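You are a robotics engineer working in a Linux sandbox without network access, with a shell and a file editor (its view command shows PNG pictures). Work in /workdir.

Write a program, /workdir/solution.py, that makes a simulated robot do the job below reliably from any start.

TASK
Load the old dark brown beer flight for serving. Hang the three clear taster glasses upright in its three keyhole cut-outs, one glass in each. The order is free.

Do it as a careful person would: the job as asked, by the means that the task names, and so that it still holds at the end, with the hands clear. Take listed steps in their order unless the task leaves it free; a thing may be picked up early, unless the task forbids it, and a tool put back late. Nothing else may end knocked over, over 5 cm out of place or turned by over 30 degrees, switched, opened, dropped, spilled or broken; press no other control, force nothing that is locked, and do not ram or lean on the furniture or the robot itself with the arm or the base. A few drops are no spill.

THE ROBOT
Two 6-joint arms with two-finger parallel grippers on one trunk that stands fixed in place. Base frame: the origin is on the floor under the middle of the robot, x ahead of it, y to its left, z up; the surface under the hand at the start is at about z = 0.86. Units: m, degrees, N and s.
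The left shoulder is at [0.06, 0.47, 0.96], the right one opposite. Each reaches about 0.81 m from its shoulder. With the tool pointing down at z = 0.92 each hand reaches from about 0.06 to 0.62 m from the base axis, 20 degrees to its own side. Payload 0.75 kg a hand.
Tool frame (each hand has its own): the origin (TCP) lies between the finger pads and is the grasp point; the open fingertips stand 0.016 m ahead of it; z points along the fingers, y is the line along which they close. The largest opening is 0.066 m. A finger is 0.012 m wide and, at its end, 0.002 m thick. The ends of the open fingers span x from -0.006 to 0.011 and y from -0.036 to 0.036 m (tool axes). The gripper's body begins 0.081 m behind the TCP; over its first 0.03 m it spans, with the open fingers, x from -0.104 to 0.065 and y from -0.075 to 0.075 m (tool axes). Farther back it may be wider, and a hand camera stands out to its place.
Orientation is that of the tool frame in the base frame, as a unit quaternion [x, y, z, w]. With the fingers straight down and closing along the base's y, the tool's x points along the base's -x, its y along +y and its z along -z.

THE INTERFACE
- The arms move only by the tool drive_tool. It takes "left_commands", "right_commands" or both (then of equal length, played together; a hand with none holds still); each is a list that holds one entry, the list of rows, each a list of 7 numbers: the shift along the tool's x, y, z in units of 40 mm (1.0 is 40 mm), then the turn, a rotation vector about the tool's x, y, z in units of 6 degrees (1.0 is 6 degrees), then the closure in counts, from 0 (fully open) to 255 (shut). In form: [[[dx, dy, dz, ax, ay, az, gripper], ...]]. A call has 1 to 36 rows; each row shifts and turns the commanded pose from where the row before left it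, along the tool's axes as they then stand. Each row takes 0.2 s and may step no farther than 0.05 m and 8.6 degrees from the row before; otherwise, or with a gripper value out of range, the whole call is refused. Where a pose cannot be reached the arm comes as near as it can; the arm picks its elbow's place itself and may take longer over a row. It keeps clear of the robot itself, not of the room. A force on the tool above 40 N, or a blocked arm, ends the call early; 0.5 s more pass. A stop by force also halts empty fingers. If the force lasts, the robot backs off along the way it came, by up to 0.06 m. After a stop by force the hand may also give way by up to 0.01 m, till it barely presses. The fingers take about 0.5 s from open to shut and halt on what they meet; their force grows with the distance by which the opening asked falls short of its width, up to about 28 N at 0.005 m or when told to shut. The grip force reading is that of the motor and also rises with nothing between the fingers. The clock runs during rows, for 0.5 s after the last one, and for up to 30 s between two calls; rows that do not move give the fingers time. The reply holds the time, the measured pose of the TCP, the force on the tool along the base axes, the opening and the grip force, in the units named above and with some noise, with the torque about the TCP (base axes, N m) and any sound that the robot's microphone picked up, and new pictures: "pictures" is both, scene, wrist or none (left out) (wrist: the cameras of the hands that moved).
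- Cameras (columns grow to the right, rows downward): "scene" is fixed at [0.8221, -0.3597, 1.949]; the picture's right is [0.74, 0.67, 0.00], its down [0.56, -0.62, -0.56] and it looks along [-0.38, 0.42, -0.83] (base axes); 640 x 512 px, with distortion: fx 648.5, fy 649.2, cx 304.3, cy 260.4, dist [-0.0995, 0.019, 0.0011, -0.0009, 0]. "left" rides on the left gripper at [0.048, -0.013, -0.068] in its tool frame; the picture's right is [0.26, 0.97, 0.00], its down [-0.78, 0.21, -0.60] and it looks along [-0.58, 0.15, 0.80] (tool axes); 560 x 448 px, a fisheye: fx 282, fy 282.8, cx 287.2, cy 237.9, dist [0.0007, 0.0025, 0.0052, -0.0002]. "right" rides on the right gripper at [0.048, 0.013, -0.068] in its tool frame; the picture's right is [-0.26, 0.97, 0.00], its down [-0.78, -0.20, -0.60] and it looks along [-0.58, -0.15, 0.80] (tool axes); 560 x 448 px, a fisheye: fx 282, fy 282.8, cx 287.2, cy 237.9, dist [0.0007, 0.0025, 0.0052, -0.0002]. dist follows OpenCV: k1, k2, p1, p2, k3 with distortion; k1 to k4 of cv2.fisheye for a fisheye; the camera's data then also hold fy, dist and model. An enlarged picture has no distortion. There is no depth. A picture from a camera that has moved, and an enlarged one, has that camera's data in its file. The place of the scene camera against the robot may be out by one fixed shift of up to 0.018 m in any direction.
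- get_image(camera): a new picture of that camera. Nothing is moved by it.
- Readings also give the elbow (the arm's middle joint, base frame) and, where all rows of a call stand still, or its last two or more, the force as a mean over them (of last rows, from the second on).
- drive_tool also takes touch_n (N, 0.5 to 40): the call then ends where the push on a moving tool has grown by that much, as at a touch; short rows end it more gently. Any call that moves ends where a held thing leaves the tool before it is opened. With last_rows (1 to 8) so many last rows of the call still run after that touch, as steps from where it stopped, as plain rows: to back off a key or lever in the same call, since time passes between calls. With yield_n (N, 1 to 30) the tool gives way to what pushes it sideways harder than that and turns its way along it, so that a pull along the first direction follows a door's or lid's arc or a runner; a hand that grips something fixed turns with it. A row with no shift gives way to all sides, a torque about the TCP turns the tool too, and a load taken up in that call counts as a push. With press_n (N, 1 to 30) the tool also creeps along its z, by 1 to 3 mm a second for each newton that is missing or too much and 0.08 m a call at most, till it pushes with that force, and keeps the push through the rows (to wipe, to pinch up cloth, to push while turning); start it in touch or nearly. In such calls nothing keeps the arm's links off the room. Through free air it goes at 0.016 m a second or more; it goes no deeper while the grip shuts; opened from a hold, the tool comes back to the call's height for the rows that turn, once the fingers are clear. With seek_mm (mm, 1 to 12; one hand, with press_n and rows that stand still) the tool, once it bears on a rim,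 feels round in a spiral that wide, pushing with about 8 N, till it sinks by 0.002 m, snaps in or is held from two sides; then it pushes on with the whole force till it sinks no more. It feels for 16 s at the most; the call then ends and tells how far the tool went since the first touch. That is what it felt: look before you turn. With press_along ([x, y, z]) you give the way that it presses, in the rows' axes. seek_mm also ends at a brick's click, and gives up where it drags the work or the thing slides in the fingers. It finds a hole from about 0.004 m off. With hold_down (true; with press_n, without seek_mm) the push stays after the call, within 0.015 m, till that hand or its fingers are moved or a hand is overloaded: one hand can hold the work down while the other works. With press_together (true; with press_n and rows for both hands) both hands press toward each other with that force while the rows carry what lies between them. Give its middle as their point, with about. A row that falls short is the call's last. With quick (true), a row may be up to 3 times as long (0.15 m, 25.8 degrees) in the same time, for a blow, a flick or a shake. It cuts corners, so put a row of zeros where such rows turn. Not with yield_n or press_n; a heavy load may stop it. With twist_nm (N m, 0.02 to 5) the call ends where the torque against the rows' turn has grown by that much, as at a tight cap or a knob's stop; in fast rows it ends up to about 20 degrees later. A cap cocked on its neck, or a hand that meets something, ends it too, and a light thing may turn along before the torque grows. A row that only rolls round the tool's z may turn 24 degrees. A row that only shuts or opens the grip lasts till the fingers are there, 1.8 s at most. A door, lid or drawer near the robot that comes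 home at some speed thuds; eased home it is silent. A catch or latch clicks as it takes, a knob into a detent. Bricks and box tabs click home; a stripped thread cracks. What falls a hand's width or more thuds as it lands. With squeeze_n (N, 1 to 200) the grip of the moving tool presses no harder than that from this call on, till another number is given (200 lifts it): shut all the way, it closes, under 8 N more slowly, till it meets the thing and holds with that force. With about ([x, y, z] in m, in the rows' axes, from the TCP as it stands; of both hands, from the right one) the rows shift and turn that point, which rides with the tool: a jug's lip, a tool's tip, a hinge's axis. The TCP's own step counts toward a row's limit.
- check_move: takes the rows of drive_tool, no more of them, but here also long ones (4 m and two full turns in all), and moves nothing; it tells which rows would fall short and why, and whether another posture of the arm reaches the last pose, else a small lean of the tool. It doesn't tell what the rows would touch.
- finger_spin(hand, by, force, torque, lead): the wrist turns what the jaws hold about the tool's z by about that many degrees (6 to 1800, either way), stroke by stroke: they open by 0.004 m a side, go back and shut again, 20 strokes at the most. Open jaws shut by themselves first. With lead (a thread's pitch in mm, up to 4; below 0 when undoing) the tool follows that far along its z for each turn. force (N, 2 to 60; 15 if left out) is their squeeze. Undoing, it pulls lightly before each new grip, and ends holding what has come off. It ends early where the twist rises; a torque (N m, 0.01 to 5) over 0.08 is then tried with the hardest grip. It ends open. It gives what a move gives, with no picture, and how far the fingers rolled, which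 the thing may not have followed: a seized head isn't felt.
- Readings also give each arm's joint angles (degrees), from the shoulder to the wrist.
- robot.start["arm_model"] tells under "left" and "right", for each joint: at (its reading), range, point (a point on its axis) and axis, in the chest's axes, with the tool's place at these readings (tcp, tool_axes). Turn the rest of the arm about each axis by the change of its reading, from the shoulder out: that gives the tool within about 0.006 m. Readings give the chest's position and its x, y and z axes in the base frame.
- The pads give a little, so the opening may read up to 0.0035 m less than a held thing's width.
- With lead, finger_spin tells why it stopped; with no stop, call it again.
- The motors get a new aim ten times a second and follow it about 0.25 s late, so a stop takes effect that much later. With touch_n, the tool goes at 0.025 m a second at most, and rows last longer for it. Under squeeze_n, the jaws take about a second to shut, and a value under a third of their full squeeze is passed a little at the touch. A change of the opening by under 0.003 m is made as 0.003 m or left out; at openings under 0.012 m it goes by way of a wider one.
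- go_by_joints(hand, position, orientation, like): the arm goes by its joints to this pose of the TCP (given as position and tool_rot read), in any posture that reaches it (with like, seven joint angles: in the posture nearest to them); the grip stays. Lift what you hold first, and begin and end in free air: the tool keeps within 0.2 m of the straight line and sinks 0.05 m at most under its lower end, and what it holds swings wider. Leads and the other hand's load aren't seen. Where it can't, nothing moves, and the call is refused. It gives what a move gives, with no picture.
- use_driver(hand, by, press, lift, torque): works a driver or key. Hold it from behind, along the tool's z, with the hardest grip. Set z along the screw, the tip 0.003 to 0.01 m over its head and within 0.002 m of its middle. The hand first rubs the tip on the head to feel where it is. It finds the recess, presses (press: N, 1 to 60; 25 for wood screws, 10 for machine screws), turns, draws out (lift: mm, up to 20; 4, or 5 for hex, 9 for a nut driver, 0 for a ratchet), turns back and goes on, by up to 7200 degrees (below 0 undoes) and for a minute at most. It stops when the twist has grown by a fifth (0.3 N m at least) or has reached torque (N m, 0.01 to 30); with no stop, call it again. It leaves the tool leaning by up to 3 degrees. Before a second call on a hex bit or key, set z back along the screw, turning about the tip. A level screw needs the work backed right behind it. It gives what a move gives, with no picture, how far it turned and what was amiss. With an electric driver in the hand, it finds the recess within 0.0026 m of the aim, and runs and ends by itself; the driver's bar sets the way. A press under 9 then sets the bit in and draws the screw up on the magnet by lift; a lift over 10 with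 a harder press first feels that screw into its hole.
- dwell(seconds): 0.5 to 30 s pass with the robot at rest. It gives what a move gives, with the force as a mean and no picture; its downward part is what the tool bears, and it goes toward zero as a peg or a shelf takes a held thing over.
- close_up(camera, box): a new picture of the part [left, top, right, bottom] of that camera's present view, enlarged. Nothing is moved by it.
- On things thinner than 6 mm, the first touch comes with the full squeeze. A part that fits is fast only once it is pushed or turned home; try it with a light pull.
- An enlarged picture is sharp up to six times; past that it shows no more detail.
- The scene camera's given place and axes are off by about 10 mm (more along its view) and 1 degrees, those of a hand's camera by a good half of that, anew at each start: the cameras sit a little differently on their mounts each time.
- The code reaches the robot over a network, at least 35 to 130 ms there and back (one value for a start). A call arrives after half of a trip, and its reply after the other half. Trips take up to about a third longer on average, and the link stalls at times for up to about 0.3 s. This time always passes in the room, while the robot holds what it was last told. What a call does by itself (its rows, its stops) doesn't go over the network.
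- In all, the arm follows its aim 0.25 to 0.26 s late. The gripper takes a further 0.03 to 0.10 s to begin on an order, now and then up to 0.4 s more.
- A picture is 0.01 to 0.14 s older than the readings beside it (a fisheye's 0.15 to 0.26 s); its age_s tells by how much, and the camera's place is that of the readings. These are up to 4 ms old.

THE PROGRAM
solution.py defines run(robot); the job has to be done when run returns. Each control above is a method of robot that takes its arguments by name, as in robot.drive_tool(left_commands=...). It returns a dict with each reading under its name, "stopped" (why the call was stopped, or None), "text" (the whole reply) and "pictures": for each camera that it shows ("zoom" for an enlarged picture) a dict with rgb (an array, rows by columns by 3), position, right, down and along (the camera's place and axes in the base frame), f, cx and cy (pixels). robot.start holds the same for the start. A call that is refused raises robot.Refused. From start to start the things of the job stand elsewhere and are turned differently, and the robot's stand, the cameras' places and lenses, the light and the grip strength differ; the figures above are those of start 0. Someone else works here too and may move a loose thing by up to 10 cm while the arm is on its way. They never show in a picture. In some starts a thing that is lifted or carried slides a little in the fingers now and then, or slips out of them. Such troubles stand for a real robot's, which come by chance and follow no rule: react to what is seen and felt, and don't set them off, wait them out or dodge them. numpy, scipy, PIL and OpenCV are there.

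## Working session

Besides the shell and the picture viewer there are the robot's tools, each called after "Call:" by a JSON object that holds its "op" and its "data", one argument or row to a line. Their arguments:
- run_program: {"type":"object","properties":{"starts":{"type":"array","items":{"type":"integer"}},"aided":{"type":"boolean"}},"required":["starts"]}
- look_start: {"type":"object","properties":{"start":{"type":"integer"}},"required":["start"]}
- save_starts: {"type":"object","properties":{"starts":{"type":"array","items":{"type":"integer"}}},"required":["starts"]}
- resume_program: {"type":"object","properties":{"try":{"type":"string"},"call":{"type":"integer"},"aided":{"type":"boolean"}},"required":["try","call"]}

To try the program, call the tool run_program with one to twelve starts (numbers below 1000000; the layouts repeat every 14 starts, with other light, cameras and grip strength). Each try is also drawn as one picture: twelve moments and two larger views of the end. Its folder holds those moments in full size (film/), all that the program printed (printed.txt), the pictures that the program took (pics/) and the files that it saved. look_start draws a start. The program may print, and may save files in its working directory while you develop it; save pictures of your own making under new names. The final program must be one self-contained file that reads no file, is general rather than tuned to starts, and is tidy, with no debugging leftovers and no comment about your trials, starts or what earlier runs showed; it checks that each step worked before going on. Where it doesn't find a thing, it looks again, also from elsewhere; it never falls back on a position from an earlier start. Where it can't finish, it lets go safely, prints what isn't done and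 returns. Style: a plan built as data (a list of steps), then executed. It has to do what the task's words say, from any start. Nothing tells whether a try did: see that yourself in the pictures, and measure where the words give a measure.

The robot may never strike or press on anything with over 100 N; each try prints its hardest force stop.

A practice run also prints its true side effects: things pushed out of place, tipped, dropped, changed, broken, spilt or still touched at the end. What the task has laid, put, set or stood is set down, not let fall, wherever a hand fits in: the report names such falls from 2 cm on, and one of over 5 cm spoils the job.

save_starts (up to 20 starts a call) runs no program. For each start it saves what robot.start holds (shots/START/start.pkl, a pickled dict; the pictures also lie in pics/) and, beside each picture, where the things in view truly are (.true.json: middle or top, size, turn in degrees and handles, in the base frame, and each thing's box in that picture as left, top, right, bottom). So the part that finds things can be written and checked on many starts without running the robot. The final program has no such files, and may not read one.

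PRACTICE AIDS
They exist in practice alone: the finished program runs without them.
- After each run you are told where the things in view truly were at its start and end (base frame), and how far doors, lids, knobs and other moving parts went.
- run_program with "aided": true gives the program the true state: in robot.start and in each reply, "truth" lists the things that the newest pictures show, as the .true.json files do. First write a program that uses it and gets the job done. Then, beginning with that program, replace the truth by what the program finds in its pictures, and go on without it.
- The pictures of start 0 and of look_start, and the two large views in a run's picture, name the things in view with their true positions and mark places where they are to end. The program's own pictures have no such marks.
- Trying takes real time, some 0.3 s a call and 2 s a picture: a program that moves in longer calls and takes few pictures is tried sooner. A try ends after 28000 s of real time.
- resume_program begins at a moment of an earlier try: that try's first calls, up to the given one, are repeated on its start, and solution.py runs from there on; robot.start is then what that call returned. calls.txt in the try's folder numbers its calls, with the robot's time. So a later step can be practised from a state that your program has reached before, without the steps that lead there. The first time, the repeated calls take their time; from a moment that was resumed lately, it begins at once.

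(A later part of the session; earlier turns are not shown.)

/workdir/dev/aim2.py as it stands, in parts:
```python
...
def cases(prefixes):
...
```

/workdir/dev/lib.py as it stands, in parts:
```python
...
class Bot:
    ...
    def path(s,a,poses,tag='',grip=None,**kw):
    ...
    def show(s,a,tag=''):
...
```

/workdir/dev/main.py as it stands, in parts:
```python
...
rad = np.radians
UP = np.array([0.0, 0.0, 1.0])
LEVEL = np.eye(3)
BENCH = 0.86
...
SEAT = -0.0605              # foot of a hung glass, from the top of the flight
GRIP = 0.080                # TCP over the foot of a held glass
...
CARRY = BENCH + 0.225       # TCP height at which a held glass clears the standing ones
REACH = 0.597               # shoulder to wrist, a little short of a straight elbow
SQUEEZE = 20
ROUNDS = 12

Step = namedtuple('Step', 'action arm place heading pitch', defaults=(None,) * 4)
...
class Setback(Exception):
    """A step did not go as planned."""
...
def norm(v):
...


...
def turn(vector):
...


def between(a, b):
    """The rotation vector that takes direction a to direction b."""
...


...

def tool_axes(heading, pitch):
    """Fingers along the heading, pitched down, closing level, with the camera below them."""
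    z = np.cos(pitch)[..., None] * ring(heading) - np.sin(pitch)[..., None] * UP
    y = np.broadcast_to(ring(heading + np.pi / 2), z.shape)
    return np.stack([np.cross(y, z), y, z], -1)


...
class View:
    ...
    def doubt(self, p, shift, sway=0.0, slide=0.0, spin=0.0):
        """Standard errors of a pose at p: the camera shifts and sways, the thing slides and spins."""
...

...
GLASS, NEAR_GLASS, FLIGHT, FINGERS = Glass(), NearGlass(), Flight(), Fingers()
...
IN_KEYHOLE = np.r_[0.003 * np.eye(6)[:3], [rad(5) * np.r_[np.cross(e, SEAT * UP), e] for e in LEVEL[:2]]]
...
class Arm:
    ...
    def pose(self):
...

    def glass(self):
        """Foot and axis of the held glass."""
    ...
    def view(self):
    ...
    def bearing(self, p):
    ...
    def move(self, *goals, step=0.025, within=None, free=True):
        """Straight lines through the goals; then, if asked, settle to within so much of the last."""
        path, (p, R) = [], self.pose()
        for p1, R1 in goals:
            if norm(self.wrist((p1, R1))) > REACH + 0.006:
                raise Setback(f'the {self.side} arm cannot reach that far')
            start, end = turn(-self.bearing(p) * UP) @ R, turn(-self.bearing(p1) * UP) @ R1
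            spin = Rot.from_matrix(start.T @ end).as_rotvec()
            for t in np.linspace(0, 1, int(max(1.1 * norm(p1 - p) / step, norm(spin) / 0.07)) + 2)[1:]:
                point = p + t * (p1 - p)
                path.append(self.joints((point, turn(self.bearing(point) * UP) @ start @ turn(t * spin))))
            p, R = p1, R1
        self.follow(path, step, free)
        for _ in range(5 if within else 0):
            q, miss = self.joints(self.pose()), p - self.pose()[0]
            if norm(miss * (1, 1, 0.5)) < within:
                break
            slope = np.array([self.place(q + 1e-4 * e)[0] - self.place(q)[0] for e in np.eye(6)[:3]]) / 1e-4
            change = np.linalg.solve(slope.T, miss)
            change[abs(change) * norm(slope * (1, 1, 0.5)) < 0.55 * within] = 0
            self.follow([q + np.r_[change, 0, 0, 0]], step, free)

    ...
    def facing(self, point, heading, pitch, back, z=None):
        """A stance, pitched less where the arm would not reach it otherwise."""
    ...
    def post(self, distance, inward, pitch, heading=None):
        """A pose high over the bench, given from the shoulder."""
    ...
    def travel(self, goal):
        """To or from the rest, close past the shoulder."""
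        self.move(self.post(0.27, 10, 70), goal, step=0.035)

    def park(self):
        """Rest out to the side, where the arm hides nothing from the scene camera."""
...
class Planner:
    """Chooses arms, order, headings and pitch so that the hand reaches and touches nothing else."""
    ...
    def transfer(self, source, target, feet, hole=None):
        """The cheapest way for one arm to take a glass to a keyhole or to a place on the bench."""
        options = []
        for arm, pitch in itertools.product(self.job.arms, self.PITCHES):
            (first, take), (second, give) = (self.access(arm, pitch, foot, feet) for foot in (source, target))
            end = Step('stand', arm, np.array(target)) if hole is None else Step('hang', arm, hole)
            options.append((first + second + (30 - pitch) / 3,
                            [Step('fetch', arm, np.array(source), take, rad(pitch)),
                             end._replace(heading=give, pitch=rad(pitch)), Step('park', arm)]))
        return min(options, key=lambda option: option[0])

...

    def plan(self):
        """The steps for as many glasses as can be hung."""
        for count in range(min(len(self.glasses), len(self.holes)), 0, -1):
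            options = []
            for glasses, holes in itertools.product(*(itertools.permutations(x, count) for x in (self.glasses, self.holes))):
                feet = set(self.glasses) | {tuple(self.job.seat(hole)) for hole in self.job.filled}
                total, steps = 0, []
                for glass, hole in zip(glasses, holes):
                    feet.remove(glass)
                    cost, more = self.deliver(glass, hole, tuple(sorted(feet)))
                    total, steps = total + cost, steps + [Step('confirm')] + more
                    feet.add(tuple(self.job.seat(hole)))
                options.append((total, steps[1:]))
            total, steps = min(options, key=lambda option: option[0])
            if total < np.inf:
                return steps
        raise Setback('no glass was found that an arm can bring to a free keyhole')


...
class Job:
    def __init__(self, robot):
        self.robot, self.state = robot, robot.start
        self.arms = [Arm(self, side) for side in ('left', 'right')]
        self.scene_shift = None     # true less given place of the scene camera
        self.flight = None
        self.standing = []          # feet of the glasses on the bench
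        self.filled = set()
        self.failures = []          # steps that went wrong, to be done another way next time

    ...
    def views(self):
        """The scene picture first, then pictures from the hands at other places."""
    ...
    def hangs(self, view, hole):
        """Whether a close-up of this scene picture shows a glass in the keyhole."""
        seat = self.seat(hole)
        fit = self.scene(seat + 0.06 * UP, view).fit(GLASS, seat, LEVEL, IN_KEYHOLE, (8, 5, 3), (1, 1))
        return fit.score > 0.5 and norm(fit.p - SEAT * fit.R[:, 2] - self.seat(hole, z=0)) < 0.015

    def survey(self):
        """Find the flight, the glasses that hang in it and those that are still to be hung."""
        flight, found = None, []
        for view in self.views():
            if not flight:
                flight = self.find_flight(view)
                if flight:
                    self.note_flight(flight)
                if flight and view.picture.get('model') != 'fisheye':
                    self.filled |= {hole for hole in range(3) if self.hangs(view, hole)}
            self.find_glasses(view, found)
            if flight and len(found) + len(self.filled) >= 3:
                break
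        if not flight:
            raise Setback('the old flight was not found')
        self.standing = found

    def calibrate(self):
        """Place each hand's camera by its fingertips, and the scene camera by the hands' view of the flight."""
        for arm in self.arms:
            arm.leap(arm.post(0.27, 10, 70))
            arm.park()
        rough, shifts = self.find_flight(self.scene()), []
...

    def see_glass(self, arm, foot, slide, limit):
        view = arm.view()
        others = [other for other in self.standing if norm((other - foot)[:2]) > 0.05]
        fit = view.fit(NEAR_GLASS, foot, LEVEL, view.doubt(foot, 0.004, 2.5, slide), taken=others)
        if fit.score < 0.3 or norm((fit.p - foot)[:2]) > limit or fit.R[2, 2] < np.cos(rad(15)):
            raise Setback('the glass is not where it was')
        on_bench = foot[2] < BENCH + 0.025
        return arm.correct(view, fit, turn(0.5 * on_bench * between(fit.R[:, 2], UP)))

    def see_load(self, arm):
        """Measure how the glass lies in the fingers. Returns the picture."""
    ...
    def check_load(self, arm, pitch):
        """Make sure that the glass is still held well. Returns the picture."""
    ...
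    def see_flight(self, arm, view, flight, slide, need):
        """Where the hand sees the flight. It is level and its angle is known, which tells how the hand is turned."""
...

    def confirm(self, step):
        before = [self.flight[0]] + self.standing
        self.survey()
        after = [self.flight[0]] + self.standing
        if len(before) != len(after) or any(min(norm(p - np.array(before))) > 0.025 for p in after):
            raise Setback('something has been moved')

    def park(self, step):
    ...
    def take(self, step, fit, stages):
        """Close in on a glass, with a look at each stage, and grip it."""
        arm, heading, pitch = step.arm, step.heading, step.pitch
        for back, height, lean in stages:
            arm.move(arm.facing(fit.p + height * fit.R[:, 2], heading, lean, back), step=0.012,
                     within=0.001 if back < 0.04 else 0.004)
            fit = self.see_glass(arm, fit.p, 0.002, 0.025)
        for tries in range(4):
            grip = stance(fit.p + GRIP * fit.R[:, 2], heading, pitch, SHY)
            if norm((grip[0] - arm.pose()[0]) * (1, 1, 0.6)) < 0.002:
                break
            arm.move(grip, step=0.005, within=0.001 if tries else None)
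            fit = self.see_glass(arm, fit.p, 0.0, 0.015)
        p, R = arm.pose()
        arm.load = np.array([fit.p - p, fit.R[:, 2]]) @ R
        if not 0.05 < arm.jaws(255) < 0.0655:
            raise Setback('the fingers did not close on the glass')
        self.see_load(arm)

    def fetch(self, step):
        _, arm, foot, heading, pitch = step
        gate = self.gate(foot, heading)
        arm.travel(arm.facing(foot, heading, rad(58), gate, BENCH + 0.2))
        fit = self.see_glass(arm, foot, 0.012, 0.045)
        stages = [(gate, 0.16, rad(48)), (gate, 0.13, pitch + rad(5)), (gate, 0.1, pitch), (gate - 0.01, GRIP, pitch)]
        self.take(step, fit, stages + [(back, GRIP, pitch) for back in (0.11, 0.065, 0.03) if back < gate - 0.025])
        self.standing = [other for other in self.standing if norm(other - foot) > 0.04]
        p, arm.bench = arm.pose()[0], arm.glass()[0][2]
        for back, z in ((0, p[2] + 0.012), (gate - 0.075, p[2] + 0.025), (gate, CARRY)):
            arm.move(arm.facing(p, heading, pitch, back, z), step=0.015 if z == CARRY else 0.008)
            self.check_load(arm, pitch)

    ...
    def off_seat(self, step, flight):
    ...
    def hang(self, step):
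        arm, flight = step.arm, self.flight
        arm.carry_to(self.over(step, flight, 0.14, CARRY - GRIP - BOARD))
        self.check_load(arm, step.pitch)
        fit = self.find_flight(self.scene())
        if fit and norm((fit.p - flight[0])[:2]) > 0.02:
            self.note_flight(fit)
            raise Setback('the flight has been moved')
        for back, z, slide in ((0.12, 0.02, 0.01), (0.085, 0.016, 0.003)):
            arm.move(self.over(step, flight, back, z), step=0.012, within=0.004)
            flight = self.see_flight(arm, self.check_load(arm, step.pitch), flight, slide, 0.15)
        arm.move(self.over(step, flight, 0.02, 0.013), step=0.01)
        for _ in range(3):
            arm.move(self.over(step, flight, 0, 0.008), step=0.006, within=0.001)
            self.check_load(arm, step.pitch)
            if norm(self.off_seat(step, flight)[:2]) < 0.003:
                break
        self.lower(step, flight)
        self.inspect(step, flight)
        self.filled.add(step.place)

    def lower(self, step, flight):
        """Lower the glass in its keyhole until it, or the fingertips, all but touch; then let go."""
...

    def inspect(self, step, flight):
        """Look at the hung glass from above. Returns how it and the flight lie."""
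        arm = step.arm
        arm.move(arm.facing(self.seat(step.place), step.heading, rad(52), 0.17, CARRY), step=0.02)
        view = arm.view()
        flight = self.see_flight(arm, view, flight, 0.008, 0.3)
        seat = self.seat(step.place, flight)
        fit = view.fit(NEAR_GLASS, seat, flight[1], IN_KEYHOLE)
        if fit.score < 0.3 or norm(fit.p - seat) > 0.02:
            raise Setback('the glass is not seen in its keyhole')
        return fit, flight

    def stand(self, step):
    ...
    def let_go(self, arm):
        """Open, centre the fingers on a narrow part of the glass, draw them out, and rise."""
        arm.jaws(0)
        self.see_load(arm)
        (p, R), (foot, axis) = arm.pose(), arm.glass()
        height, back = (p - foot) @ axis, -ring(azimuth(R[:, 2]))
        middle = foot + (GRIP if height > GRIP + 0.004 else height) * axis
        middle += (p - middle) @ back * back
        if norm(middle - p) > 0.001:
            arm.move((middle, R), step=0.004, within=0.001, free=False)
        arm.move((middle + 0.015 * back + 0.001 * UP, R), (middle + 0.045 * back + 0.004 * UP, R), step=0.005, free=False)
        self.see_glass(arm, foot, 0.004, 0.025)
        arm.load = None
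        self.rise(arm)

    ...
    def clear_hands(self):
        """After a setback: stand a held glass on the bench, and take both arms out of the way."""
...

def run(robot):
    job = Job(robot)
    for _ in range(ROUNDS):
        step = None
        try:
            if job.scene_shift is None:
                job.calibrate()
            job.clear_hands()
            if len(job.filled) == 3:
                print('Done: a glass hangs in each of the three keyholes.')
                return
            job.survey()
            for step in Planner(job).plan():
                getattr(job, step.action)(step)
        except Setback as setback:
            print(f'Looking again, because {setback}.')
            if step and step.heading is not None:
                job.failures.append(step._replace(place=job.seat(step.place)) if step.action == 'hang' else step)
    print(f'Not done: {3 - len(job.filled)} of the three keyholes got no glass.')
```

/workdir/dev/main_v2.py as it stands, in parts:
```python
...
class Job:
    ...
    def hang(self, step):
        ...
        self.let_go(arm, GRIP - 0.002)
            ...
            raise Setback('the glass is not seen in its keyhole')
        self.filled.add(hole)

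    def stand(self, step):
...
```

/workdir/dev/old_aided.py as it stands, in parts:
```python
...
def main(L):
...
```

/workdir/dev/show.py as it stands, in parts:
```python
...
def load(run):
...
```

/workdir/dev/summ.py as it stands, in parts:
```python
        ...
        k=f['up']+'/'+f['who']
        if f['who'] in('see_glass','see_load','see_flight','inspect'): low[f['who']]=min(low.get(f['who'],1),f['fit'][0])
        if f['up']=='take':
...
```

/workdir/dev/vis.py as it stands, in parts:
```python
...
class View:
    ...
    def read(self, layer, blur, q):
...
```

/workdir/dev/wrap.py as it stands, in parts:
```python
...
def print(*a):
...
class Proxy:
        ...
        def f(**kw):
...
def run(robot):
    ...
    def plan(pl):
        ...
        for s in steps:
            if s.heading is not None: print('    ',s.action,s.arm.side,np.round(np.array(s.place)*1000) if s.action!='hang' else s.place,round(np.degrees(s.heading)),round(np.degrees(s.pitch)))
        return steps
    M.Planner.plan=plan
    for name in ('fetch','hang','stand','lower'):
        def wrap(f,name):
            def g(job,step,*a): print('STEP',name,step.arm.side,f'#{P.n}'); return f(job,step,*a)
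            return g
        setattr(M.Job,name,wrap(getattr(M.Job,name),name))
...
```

```bash
cd /workdir && for x in "013_start6 64" "013_start13 113" "013_start9 58" "012_start7 187" "012_start7 253" "012_start6 71"; do set -- $x; echo == $1; awk "/STEP lower .* #$2\$/{c=1} c&&/inspect\/see_flight/{exit} c" runs/$1/log.txt | cut -c1-175 | sed 's/ t=[0-9.]*//; s/rGlass//'; done
```

```text
== 013_start6
STEP lower left #64
     move left calls=1 miss=[-0.4  0.6 -2.4] w=0.0592 J=[-49.1, 31.3, 63.3] F=[2.0, -3.1, 3.9]
  #66 lower/see_load  s=0.48 d=[-1.3 -0.7 -0.5] tilt=[-0.1  0.3] E=[-5.5 -4.6  3.4] true=[0.597, 0.051, 0.986] 1 w=[0.0592, 0.066]
     move left calls=1 miss=[ 0.6 -0.1  6.8] w=0.0592 J=[-54.5, 28.8, 69.3] F=[2.9, -3.3, 8.2]
  #68 lower/see_load  s=0.56 d=[ 0.3 -0.4 -0.7] tilt=[-1.5  0.6] E=[-5.2 -4.6  2. ] true=[0.599, 0.05, 0.968] 1 w=[0.0592, 0.066]
     move left calls=1 miss=[ 1.4 -0.2  4.5] w=0.0592 J=[-51.5, 29.3, 66.5] F=[-14.0, 14.9, -0.6]
  #70 lower/see_load  s=0.58 d=[ 0.2 -0.4 -0.5] tilt=[-0.4  0.6] E=[-5.3 -4.5  2.9] true=[0.6, 0.05, 0.965] 0 w=[0.0592, 0.066]
     move left calls=1 miss=[ 1.4 -0.2  3.1] w=0.0592 J=[-52.8, 29.1, 67.2] F=[10.1, -9.4, 6.6]
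  #73 let_go/see_load  s=0.55 d=[ 4.2 -0.   7.1] tilt=[ 0.2 -0.3] E=[-4.6 -4.6  3.5] true=[0.6, 0.05, 0.964] 1 w=[0.066, 0.066]
     move left calls=1 miss=[-0.9  0.1  0.2] w=0.066 J=[-62.0, 28.2, 79.0] F=[13.3, -16.1, -2.3]
  #75 let_go/see_glass  s=0.40 d=[-1.3 -2.1 -9.3] tilt=[3.9 1.9] E=[-2.5 -4.7 -4.9] true=[0.6, 0.05, 0.963] 10
== 013_start13
STEP lower left #113
     move left calls=6 miss=[ 1.5  4.  -1.3] w=0.057 J=[-43.6, 32.4, 56.8] F=[17.8, -17.1, -2.6]
  #120 lower/see_load  s=0.57 d=[ 0.3  0.  -0.2] tilt=[-0.2  0.3] E=[ 7.4 12.4 -4.4] true=[0.601, 0.103, 0.988] 0 w=[0.057, 0.0659]
     move left calls=1 miss=[ 1.5  2.3 -0.7] w=0.057 J=[-48.5, 29.5, 62.1] F=[2.5, -3.7, 6.3]
  #122 lower/see_load  s=0.63 d=[ 0.6 -0.2 -0.1] tilt=[-0.9  0.2] E=[ 8.6 12.9 -4.2] true=[0.6, 0.101, 0.963] 1 w=[0.057, 0.0659]
  #124 let_go/see_load  s=0.63 d=[-1.7 -1.5  0.1] tilt=[ 0.2 -0.1] E=[ 7.5 13.1 -3.5] true=[0.601, 0.101, 0.962] 0 w=[0.0659, 0.0659]
     move left calls=1 miss=[3.2 4.7 2.7] w=0.0659 J=[-56.8, 28.5, 71.9] F=[15.8, -13.7, -3.3]
  #126 let_go/see_glass  s=0.49 d=[ 5.4 -1.2  1.3] tilt=[-4.7  2.9] E=[11.3 13.4 -2.5] true=[0.599, 0.103, 0.962] 7
== 013_start9
STEP lower left #58
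     move left calls=2 miss=[ 0.1  0.  -1.3] w=0.0585 J=[-47.8, 33.9, 60.1] F=[-3.7, 1.5, 1.9]
  #61 lower/see_load  s=0.52 d=[ 0.   0.1 -0.1] tilt=[0.2 0.1] E=[ 0.5 -3.4 -1. ] true=[0.602, 0.062, 0.988] 1 w=[0.0585, 0.0659]
     move left calls=1 miss=[-0.8 -1.6  2.4] w=0.0585 J=[-53.4, 30.8, 66.6] F=[0.5, -0.7, 4.0]
  #63 lower/see_load  s=0.55 d=[-0.5  0.3  0.2] tilt=[0.4 0.2] E=[ 0.6 -3.4 -0.6] true=[0.601, 0.06, 0.963] 1 w=[0.0585, 0.0659]
  #65 let_go/see_load  s=0.56 d=[-0.5 -0.6 -2.8] tilt=[-0.5  0. ] E=[ 0.5 -3.7 -1.8] true=[0.601, 0.06, 0.961] 1 w=[0.0659, 0.0659]
     move left calls=1 miss=[1.4 0.4 3.1] w=0.0659 J=[-64.2, 30.1, 79.5] F=[16.1, -14.3, -3.3]
  #67 let_go/see_glass  s=0.47 d=[4.9 0.6 0.1] tilt=[-4.3 -0.8] E=[ 2.1 -3.6 -1.5] true=[0.601, 0.06, 0.962] 6
== 012_start7
STEP lower right #187
     move right calls=5 miss=[-0.5  0.2 -2.7] w=0.058 J=[-50.2, 30.3, 59.3] F=[10.0, 11.6, -7.5]
  #193 lower/see_load  s=0.58 d=[-0.3  0.1 -0.1] tilt=[ 2.9 -1.6] E=[ 4.8 -7.9 -2.7] true=[0.597, 0.009, 0.982] 1 w=[0.066, 0.058]
     move right calls=1 miss=[ 2.9 -1.3 10.6] w=0.058 J=[-57.5, 27.7, 67.2] F=[2.8, 2.6, 6.3]
  #195 lower/see_load  s=0.57 d=[-1.4  0.1  0.6] tilt=[ 2.6 -2.4] E=[ 5.1 -9.3 -2.3] true=[0.599, 0.01, 0.967] 1 w=[0.066, 0.058]
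     move right calls=1 miss=[ 3.1 -1.5  8.3] w=0.058 J=[-60.0, 27.2, 69.3] F=[7.4, 4.3, 6.0]
  #197 lower/see_load  s=0.58 d=[ 0.6 -0.3 -0.2] tilt=[ 0.9 -2.2] E=[ 5.  -9.8 -3.1] true=[0.6, 0.01, 0.965] 2 w=[0.066, 0.058]
     move right calls=1 miss=[ 2.8 -1.7  7.9] w=0.058 J=[-59.9, 27.3, 69.2] F=[8.6, 4.9, 6.1]
  #200 let_go/see_load  s=0.56 d=[ 2.1 -1.5  5.5] tilt=[ 4.4 -3. ] E=[  5.6 -10.1  -2.3] true=[0.599, 0.01, 0.964] 1 w=[0.066, 0.066]
     move right calls=6 miss=[-0.2  0.2  3.1] w=0.066 J=[-59.4, 26.8, 69.8] F=[-13.6, -15.4, 1.5]
     move right calls=1 miss=[-0.3  0.9  6.1] w=0.066 J=[-73.7, 25.5, 86.5] F=[10.4, 11.1, -5.9]
  #208 let_go/see_glass  s=0.43 d=[-1.1 -0.2 -3.2] tilt=[ 6.6 -4.1] E=[  6.5 -11.4  -5.8] true=[0.599, 0.01, 0.964] 5
== 012_start7
STEP lower left #253
     move left calls=6 miss=[-0.   4.1 11.4] w=0.0576 J=[-64.1, 31.1, 75.0] F=[9.4, -1.7, 18.0]
  #260 lower/see_load  s=0.61 d=[-6.4 -7.4  5.4] tilt=[2.4 3.1] E=[-0.1 -2.5  2.3] true=[0.597, 0.188, 1.01] 6 w=[0.0576, 0.066]
     move left calls=1 miss=[-1.4  0.7 -3.3] w=0.0572 J=[-83.0, 32.5, 90.1] F=[2.2, 2.1, 7.9]
  #262 lower/see_load  s=0.53 d=[-6.4 -0.9  2.5] tilt=[ 4.6 -2.7] E=[-0.4 -3.7  3.1] true=[0.596, 0.189, 0.97] 4 w=[0.0572, 0.066]
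  #264 let_go/see_load  s=0.55 d=[-7.8  6.2 -4.5] tilt=[16.6 -4.2] E=[-0.6 -3.5  2.4] true=[0.597, 0.189, 0.963] 17 w=[0.066, 0.066]
     move left calls=6 miss=[-0.9 -1.   2.3] w=0.0658 J=[-86.8, 32.1, 95.1] F=[8.0, -5.6, 12.1]
     move left calls=1 miss=[-5.7 -4.6 -1.3] w=0.066 J=[-88.3, 35.5, 98.9] F=[14.6, -11.9, -3.8]
  #272 let_go/see_glass  s=0.48 d=[11.6 -0.1 -4. ] tilt=[ 6.6 -6. ] E=[-0.1 -6.2  2.2] true=[0.599, 0.19, 0.961] 8
== 012_start6
STEP lower left #71
     move left calls=6 miss=[-1.9 -1.   3.3] w=0.0561 J=[-41.5, 32.7, 55.6] F=[17.8, -15.2, -2.7]
  #78 lower/see_load  s=0.48 d=[-2.3 -2.1  0.7] tilt=[1.7 5.4] E=[-4.3 -5.7  4.5] true=[0.596, 0.044, 0.991] 1 w=[0.0561, 0.066]
     move left calls=1 miss=[ 0.8 -0.1  6.2] w=0.0561 J=[-48.0, 30.9, 61.7] F=[2.0, 0.1, 6.2]
  #80 lower/see_load  s=0.55 d=[-0.2  0.4 -0.6] tilt=[0.2 4.2] E=[-4.7 -6.7  3.5] true=[0.599, 0.045, 0.972] 1 w=[0.0561, 0.066]
     move left calls=1 miss=[0.7 0.9 2.1] w=0.0561 J=[-48.8, 30.4, 62.8] F=[1.5, -2.2, 4.9]
  #82 lower/see_load  s=0.57 d=[-0.2 -0.   0.4] tilt=[0.3 4.3] E=[-4.6 -6.   3.1] true=[0.599, 0.045, 0.969] 1 w=[0.0561, 0.066]
  #84 let_go/see_load  s=0.51 d=[ 1.4  0.5 -5.1] tilt=[0.3 4.8] E=[-4.2 -6.7  2.3] true=[0.599, 0.046, 0.963] 1 w=[0.066, 0.066]
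     move left calls=2 miss=[-0.7  0.1  0.7] w=0.066 J=[-48.2, 29.9, 62.6] F=[-11.8, 11.3, 0.5]
     move left calls=1 miss=[-2.9 -5.6  8.9] w=0.066 J=[-57.9, 28.5, 73.9] F=[14.6, -16.2, -1.8]
  #88 let_go/see_glass  s=0.44 d=[ 3.  -0.7 -0.9] tilt=[-5.  5.] E=[-7.  -7.2  1.2] true=[0.6, 0.046, 0.963] 5
```

```bash
cd /workdir && grep -h "calibrate/fit\|/calibrate" runs/01[235]*/log.txt | awk '{print $5}' | sort | tr '\n' ' '; echo; cat > dev/aim4.py <<'EOF'
import sys,pickle; sys.path.insert(0,'/workdir/dev')
import numpy as np, main as M, show, cv2
np.set_printoptions(precision=1,suppress=True,linewidth=200)
C=pickle.load(open('/tmp/cases.pkl','rb'))
def err(k,g,fit):
    gs,gp,gR=g['fit']; c=gp+0.0525*gR[:,2]
    T=min([t for t in g['truth'] if t['name']=='taster glass'],key=lambda t:np.linalg.norm(t['centre']-c))
    return (c-(fit.p+fit.R@k['h']))-(np.array(T['centre'])-k['pt']-k['Rt']@k['h'])
slide=float(sys.argv[1]); r=[]
for k in C:
    g=k['g']; v=show.view(g); p,R=k['p0'],k['R0']
    fit=v.fit(M.FLIGHT,p,R,v.doubt(p,slide/2,180*slide,slide,50*slide))
    side='left' if np.linalg.norm(np.array(g['state']['left_position'])-g['eye'])<0.15 else 'right'
    tcp=np.array(g['state'][side+'_position']); rot=R@fit.R.T
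    gs,gp,gR=g['fit']; g2=dict(g,fit=(gs,tcp+rot@(gp-tcp),rot@gR)); fit2=M.Fit(fit.score,tcp+rot@(fit.p-tcp),R)
    r.append(np.r_[err(k,g2,fit2)*1000,fit.score,np.degrees(M.Rot.from_matrix(rot).magnitude())])
r=np.array(r); print(slide,r[:,:3].mean(0),r[:,:3].std(0),'max',np.sort(np.hypot(r[:,0]-1,r[:,1]))[-4:],'score %.2f %.2f'%(r[:,3].min(),r[:,3].mean()),'rot',r[:,4].mean(),r[:,4].max())
EOF
(python dev/aim4.py 0.0008; python dev/aim4.py 0.002) & python dev/aim4.py 0.0012; wait
```

```text
s=0.80 s=0.80 s=0.80 s=0.81 s=0.81 s=0.82 s=0.83 s=0.84 s=0.85 s=0.85 s=0.86 s=0.86 s=0.86 s=0.87 s=0.87 s=0.87 s=0.88 s=0.88 s=0.89 s=0.89 s=0.90 s=0.90 s=0.90 s=0.90 s=0.91 s=0.91 s=0.91 s=0.91 s=0.92 s=0.92 s=0.92 s=0.94 s=0.94 s=0.94 
0.0012 [0.6 0.2 0.9] [2.  1.4 1.6] max [4.3 4.9 5.2 5.5] score 0.09 0.21 rot 0.4165331317489015 1.1298773637667
0.0008 [1.1 0.  0.8] [2.  1.8 1.8] max [4.9 5.5 6.  6.6] score 0.06 0.18 rot 0.2737985685375301 0.7427455572019454
0.002 [0.3 0.2 1.1] [2.5 1.7 1.3] max [ 4.6  4.9  6.2 12.6] score 0.12 0.22 rot 0.5795405106482044 1.5230432349839895
```

```bash
cd /workdir && python - <<'EOF'
s=open('dev/main.py').read()
def rep(a,b):
    global s
    assert s.count(a)==1,(s.count(a),a)
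    s=s.replace(a,b)
rep("""SQUEEZE = 20
""","""SQUEEZE = 20
UPRIGHT = rad(6.5)          # a hung glass that leans more is seated anew
""")
rep("""            if norm(miss * (1, 1, 0.5)) < within:
                break
""","""            if norm(miss * (1, 1, 0.5)) < within or (not free and norm(miss) > 0.008):
                break
""")
rep('''        """To or from the rest, close past the shoulder."""
        self.move(self.post(0.27, 10, 70), goal, step=0.035)
''','''        """A long move with empty fingers. To or from the rest, it leads close past the shoulder."""
        resting = any(self.inward * self.bearing(p) < -rad(60) for p, _ in (self.pose(), goal))
        self.move(*[self.post(0.27, 10, 70)] * resting, goal, step=0.035)
''')
rep("""            end = Step('stand', arm, np.array(target)) if hole is None else Step('hang', arm, hole)
            options.append((first + second + (30 - pitch) / 3,
                            [Step('fetch', arm, np.array(source), take, rad(pitch)),
                             end._replace(heading=give, pitch=rad(pitch)), Step('park', arm)]))
""","""            ends = [('stand', np.array(target))] if hole is None else [('hang', hole), ('check', hole)]
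            steps = [Step('fetch', arm, np.array(source), take, rad(pitch))]
            steps += [Step(action, arm, place, give, rad(pitch)) for action, place in ends] + [Step('park', arm)]
            options.append((first + second + (30 - pitch) / 3, steps))
""")
rep("""                    total, steps = total + cost, steps + [Step('confirm')] + more
""","""                    total, steps = total + cost, steps + more + [Step('confirm')]
""")
rep("options.append((total, steps[1:]))","options.append((total, steps))")
rep("""        self.filled = set()
""","""        self.filled = {}            # for each keyhole with a glass, the step that checked it, if any
""")
rep("""        return fit.score > 0.5 and norm(fit.p - SEAT * fit.R[:, 2] - self.seat(hole, z=0)) < 0.015
""","""        return fit.score > 0.5 and norm(fit.p - SEAT * fit.R[:, 2] - self.seat(hole, z=0)) < 0.015
""")
rep("""        flight, found = None, []
        for view in self.views():""","""        flight, seen, found = None, [], []
        for view in self.views():""")
rep("""                    self.filled |= {hole for hole in range(3) if self.hangs(view, hole)}
""","""                    seen = [hole for hole in range(3) if self.hangs(view, hole)]
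                    self.filled = dict.fromkeys(seen) | self.filled
""")
rep("""        self.standing = found

""","""        self.standing = found
        for hole, step in list(self.filled.items()):
            if step and hole not in seen:
                self.check(step)
                step.arm.park()

""")
rep("""    def see_glass(self, arm, foot, slide, limit):
        view = arm.view()
        others = [other for other in self.standing if norm((other - foot)[:2]) > 0.05]
        fit = view.fit(NEAR_GLASS, foot, LEVEL, view.doubt(foot, 0.004, 2.5, slide), taken=others)
        if fit.score < 0.3 or norm((fit.p - foot)[:2]) > limit or fit.R[2, 2] < np.cos(rad(15)):
            raise Setback('the glass is not where it was')
        on_bench = foot[2] < BENCH + 0.025
""","""    def see_glass(self, arm, foot, R, slide, limit):
        view = arm.view()
        on_bench = foot[2] < BENCH + 0.025
        others = [other for other in self.standing if norm((other - foot)[:2]) > 0.05]
        fit = view.fit(NEAR_GLASS, foot, LEVEL if on_bench else R, view.doubt(foot, 0.004, 2.5, slide), taken=others)
        if fit.score < 0.3 or norm((fit.p - foot)[:2]) > limit or lean(fit.R) > rad(15 if on_bench else 25):
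            raise Setback('the glass is not where it was')
""")
rep("""def tool_axes(""","""def lean(R):
    return norm(between(R[:, 2], UP))


def tool_axes(""")
rep("""        for back, height, lean in stages:
            arm.move(arm.facing(fit.p + height * fit.R[:, 2], heading, lean, back), step=0.012,
                     within=0.001 if back < 0.04 else 0.004)
            fit = self.see_glass(arm, fit.p, 0.002, 0.025)
""","""        for back, height, slope in stages:
            arm.move(arm.facing(fit.p + height * fit.R[:, 2], heading, slope, back), step=0.012,
                     within=0.001 if back < 0.04 else 0.004)
            fit = self.see_glass(arm, fit.p, fit.R, 0.002, 0.025)
""")
rep("fit = self.see_glass(arm, fit.p, 0.0, 0.015)","fit = self.see_glass(arm, fit.p, fit.R, 0.0, 0.015)")
rep("fit = self.see_glass(arm, foot, 0.012, 0.045)","fit = self.see_glass(arm, foot, LEVEL, 0.012, 0.045)")
rep("""        self.see_glass(arm, foot, 0.004, 0.025)
""","""        self.see_glass(arm, foot, turn(between(UP, axis)), 0.004, 0.025)
""")
rep("""            self.check_load(arm, step.pitch)
            if norm(self.off_seat(step, flight)[:2]) < 0.003:
                break
        self.lower(step, flight)
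        self.inspect(step, flight)
        self.filled.add(step.place)
""","""            flight = self.see_flight(arm, self.check_load(arm, step.pitch), flight, 0.0012, 0.05)
            if norm(self.off_seat(step, flight)[:2]) < 0.002:
                break
        self.lower(step, flight)
""")
rep("""        for _ in range(3):
            self.see_load(arm)
            z = max(SEAT + 0.002, 0.019 + arm.load[0] @ arm.load[1])
            if self.off_seat(step, flight)[2] < z - SEAT + 0.003:
                break
""","""        for _ in range(3):
            self.see_load(arm)
            z, foot = max(SEAT + 0.002, 0.019 + arm.load[0] @ arm.load[1]), self.off_seat(step, flight)[2] + SEAT
            if not z + 0.003 < foot < -0.02:
                break
""")
rep('''    def inspect(self, step, flight):
        """Look at the hung glass from above. Returns how it and the flight lie."""
        arm = step.arm
        arm.move(arm.facing(self.seat(step.place), step.heading, rad(52), 0.17, CARRY), step=0.02)
        view = arm.view()
        flight = self.see_flight(arm, view, flight, 0.008, 0.3)
        seat = self.seat(step.place, flight)
        fit = view.fit(NEAR_GLASS, seat, flight[1], IN_KEYHOLE)
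        if fit.score < 0.3 or norm(fit.p - seat) > 0.02:
            raise Setback('the glass is not seen in its keyhole')
        return fit, flight
''','''    def check(self, step):
        """Look at a hung glass from above. If it leans, take it again and seat it anew."""
        _, arm, hole, heading, pitch = step
        self.filled.pop(hole, None)
        for last in (False, False, True):
            arm.travel(arm.facing(self.seat(hole), heading, rad(52), 0.17, CARRY))
            view = arm.view()
            flight = self.see_flight(arm, view, self.flight, 0.012, 0.3)
            seat = self.seat(hole, flight)
            fit = view.fit(NEAR_GLASS, seat, flight[1], IN_KEYHOLE)
            if fit.score < 0.25 or norm(fit.p - seat) > 0.025:
                raise Setback('the glass is not seen in its keyhole')
            if lean(fit.R) < UPRIGHT or last:
                break
            self.take(step, fit, [(0.1, GRIP + 0.03, pitch), (0.06, GRIP + 0.008, pitch), (0.03, GRIP + 0.002, pitch)])
            self.lower(step, flight)
        self.filled[hole] = step
''')
rep('''def run(robot):
    job = Job(robot)
    for _ in range(ROUNDS):
        step = None
        try:
            if job.scene_shift is None:
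                job.calibrate()
            job.clear_hands()
            if len(job.filled) == 3:
                print('Done: a glass hangs in each of the three keyholes.')
                return
            job.survey()
            for step in Planner(job).plan():
                getattr(job, step.action)(step)
''','''def run(robot):
    job = Job(robot)
    for attempt in range(ROUNDS + 3):
        step = None
        try:
            if job.scene_shift is None:
                job.calibrate()
            job.clear_hands()
            if attempt >= ROUNDS:
                break
            job.survey()
            for step in Planner(job).plan() if len(job.filled) < 3 else []:
                getattr(job, step.action)(step)
            if len(job.filled) == 3:
                print('Done: a glass hangs in each of the three keyholes.')
                return
''')
rep("job.failures.append(step._replace(place=job.seat(step.place)) if step.action == 'hang' else step)",
    "job.failures.append(step._replace(place=job.seat(step.place)) if np.isscalar(step.place) else step)")
open('dev/main.py','w').write(s)
w=open('dev/wrap.py').read()
w=w.replace("if s.action!='hang' else s.place","if not np.isscalar(s.place) else s.place").replace("('fetch','hang','stand','lower')","('fetch','hang','stand','lower','check','take')").replace("def g(job,step,*a): print('STEP',name,step.arm.side,f'#{P.n}'); return f(job,step,*a)","""def g(job,step,*a):
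                (loud if name=='take' and step.action=='check' else print)('STEP',name,step.arm.side,f'#{P.n}'); return f(job,step,*a)""")
open('dev/wrap.py','w').write(w)
w=open('dev/summ.py').read().replace("'inspect'","'check'").replace("k[4:]","k[-5:]")
open('dev/summ.py','w').write(w)
EOF
grep -n "filled" dev/main.py
```

```text
477:        self.holes = [i for i in range(3) if i not in job.filled]
550:                feet = set(self.glasses) | {tuple(self.job.seat(hole)) for hole in self.job.filled}
573:        self.filled = {}            # for each keyhole with a glass, the step that checked it, if any
634:                       for foot in found + [self.seat(hole) for hole in self.filled])
637:            if len(found) + len(self.filled) >= 3 or known(p):
661:                    self.filled = dict.fromkeys(seen) | self.filled
663:            if flight and len(found) + len(self.filled) >= 3:
668:        for hole, step in list(self.filled.items()):
839:        self.filled.pop(hole, None)
852:        self.filled[hole] = step
929:            for step in Planner(job).plan() if len(job.filled) < 3 else []:
931:            if len(job.filled) == 3:
938:    print(f'Not done: {3 - len(job.filled)} of the three keyholes got no glass.')
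```

```bash
cd /workdir && python - <<'EOF'
s=open('dev/main.py').read()
def rep(a,b):
    global s
    assert s.count(a)==1,(s.count(a),a)
    s=s.replace(a,b)
rep("""        self.filled = {}            # for each keyhole with a glass, the step that checked it, if any
""","""        self.filled = set()         # keyholes with a glass
        self.checked = set()        # keyholes that a hand has had a close look at
""")
rep("flight, seen, found = None, [], []","flight, seen, found = None, set(), []")
rep("""                    seen = [hole for hole in range(3) if self.hangs(view, hole)]
                    self.filled = dict.fromkeys(seen) | self.filled
""","""                    seen = {hole for hole in range(3) if self.hangs(view, hole)}
                    self.filled |= seen
""")
rep("""        for hole, step in list(self.filled.items()):
            if step and hole not in seen:
                self.check(step)
                step.arm.park()
""","""        for hole in self.filled - (self.checked & seen):
            self.perform(Planner(self).visit(hole))
""")
rep("""        self.filled.pop(hole, None)
""","""        self.filled.discard(hole)
        self.checked.add(hole)
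""")
rep("        self.filled[hole] = step\n","        self.filled.add(hole)\n")
rep('''    def plan(self):
        """The steps for as many glasses as can be hung."""
''','''    def visit(self, hole):
        """The steps that check a glass which already hangs."""
        seat, *others = (tuple(self.job.seat(i)) for i in [hole, *self.job.filled - {hole}])
        return self.transfer(seat, seat, tuple(self.glasses + others), hole)[1][-2:]

    def plan(self):
        """The steps for as many glasses as can be hung."""
        if not self.holes:
            return []
''')
rep('''    def confirm(self, step):
''','''    def perform(self, steps):
        for step in steps:
            try:
                getattr(self, step.action)(step)
            except Setback:
                if step.heading is not None:
                    self.failures.append(step._replace(place=self.seat(step.place)) if np.isscalar(step.place) else step)
                raise

    def confirm(self, step):
''')
i=s.index('def run(robot):')
s=s[:i]+'''def run(robot):
    job = Job(robot)
    for attempt in range(ROUNDS + 3):
        try:
            if job.scene_shift is None:
                job.calibrate()
            job.clear_hands()
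            if attempt >= ROUNDS:
                break
            job.survey()
            job.perform(Planner(job).plan())
            if len(job.filled) == 3:
                print('Done: a glass hangs in each of the three keyholes.')
                return
        except Setback as setback:
            print(f'Looking again, because {setback}.')
    print(f'Not done: {3 - len(job.filled)} of the three keyholes got no glass.')
'''
open('dev/main.py','w').write(s)
EOF
python -c "import sys; sys.path.insert(0,'dev'); import main"
```

```text
(no output)
```

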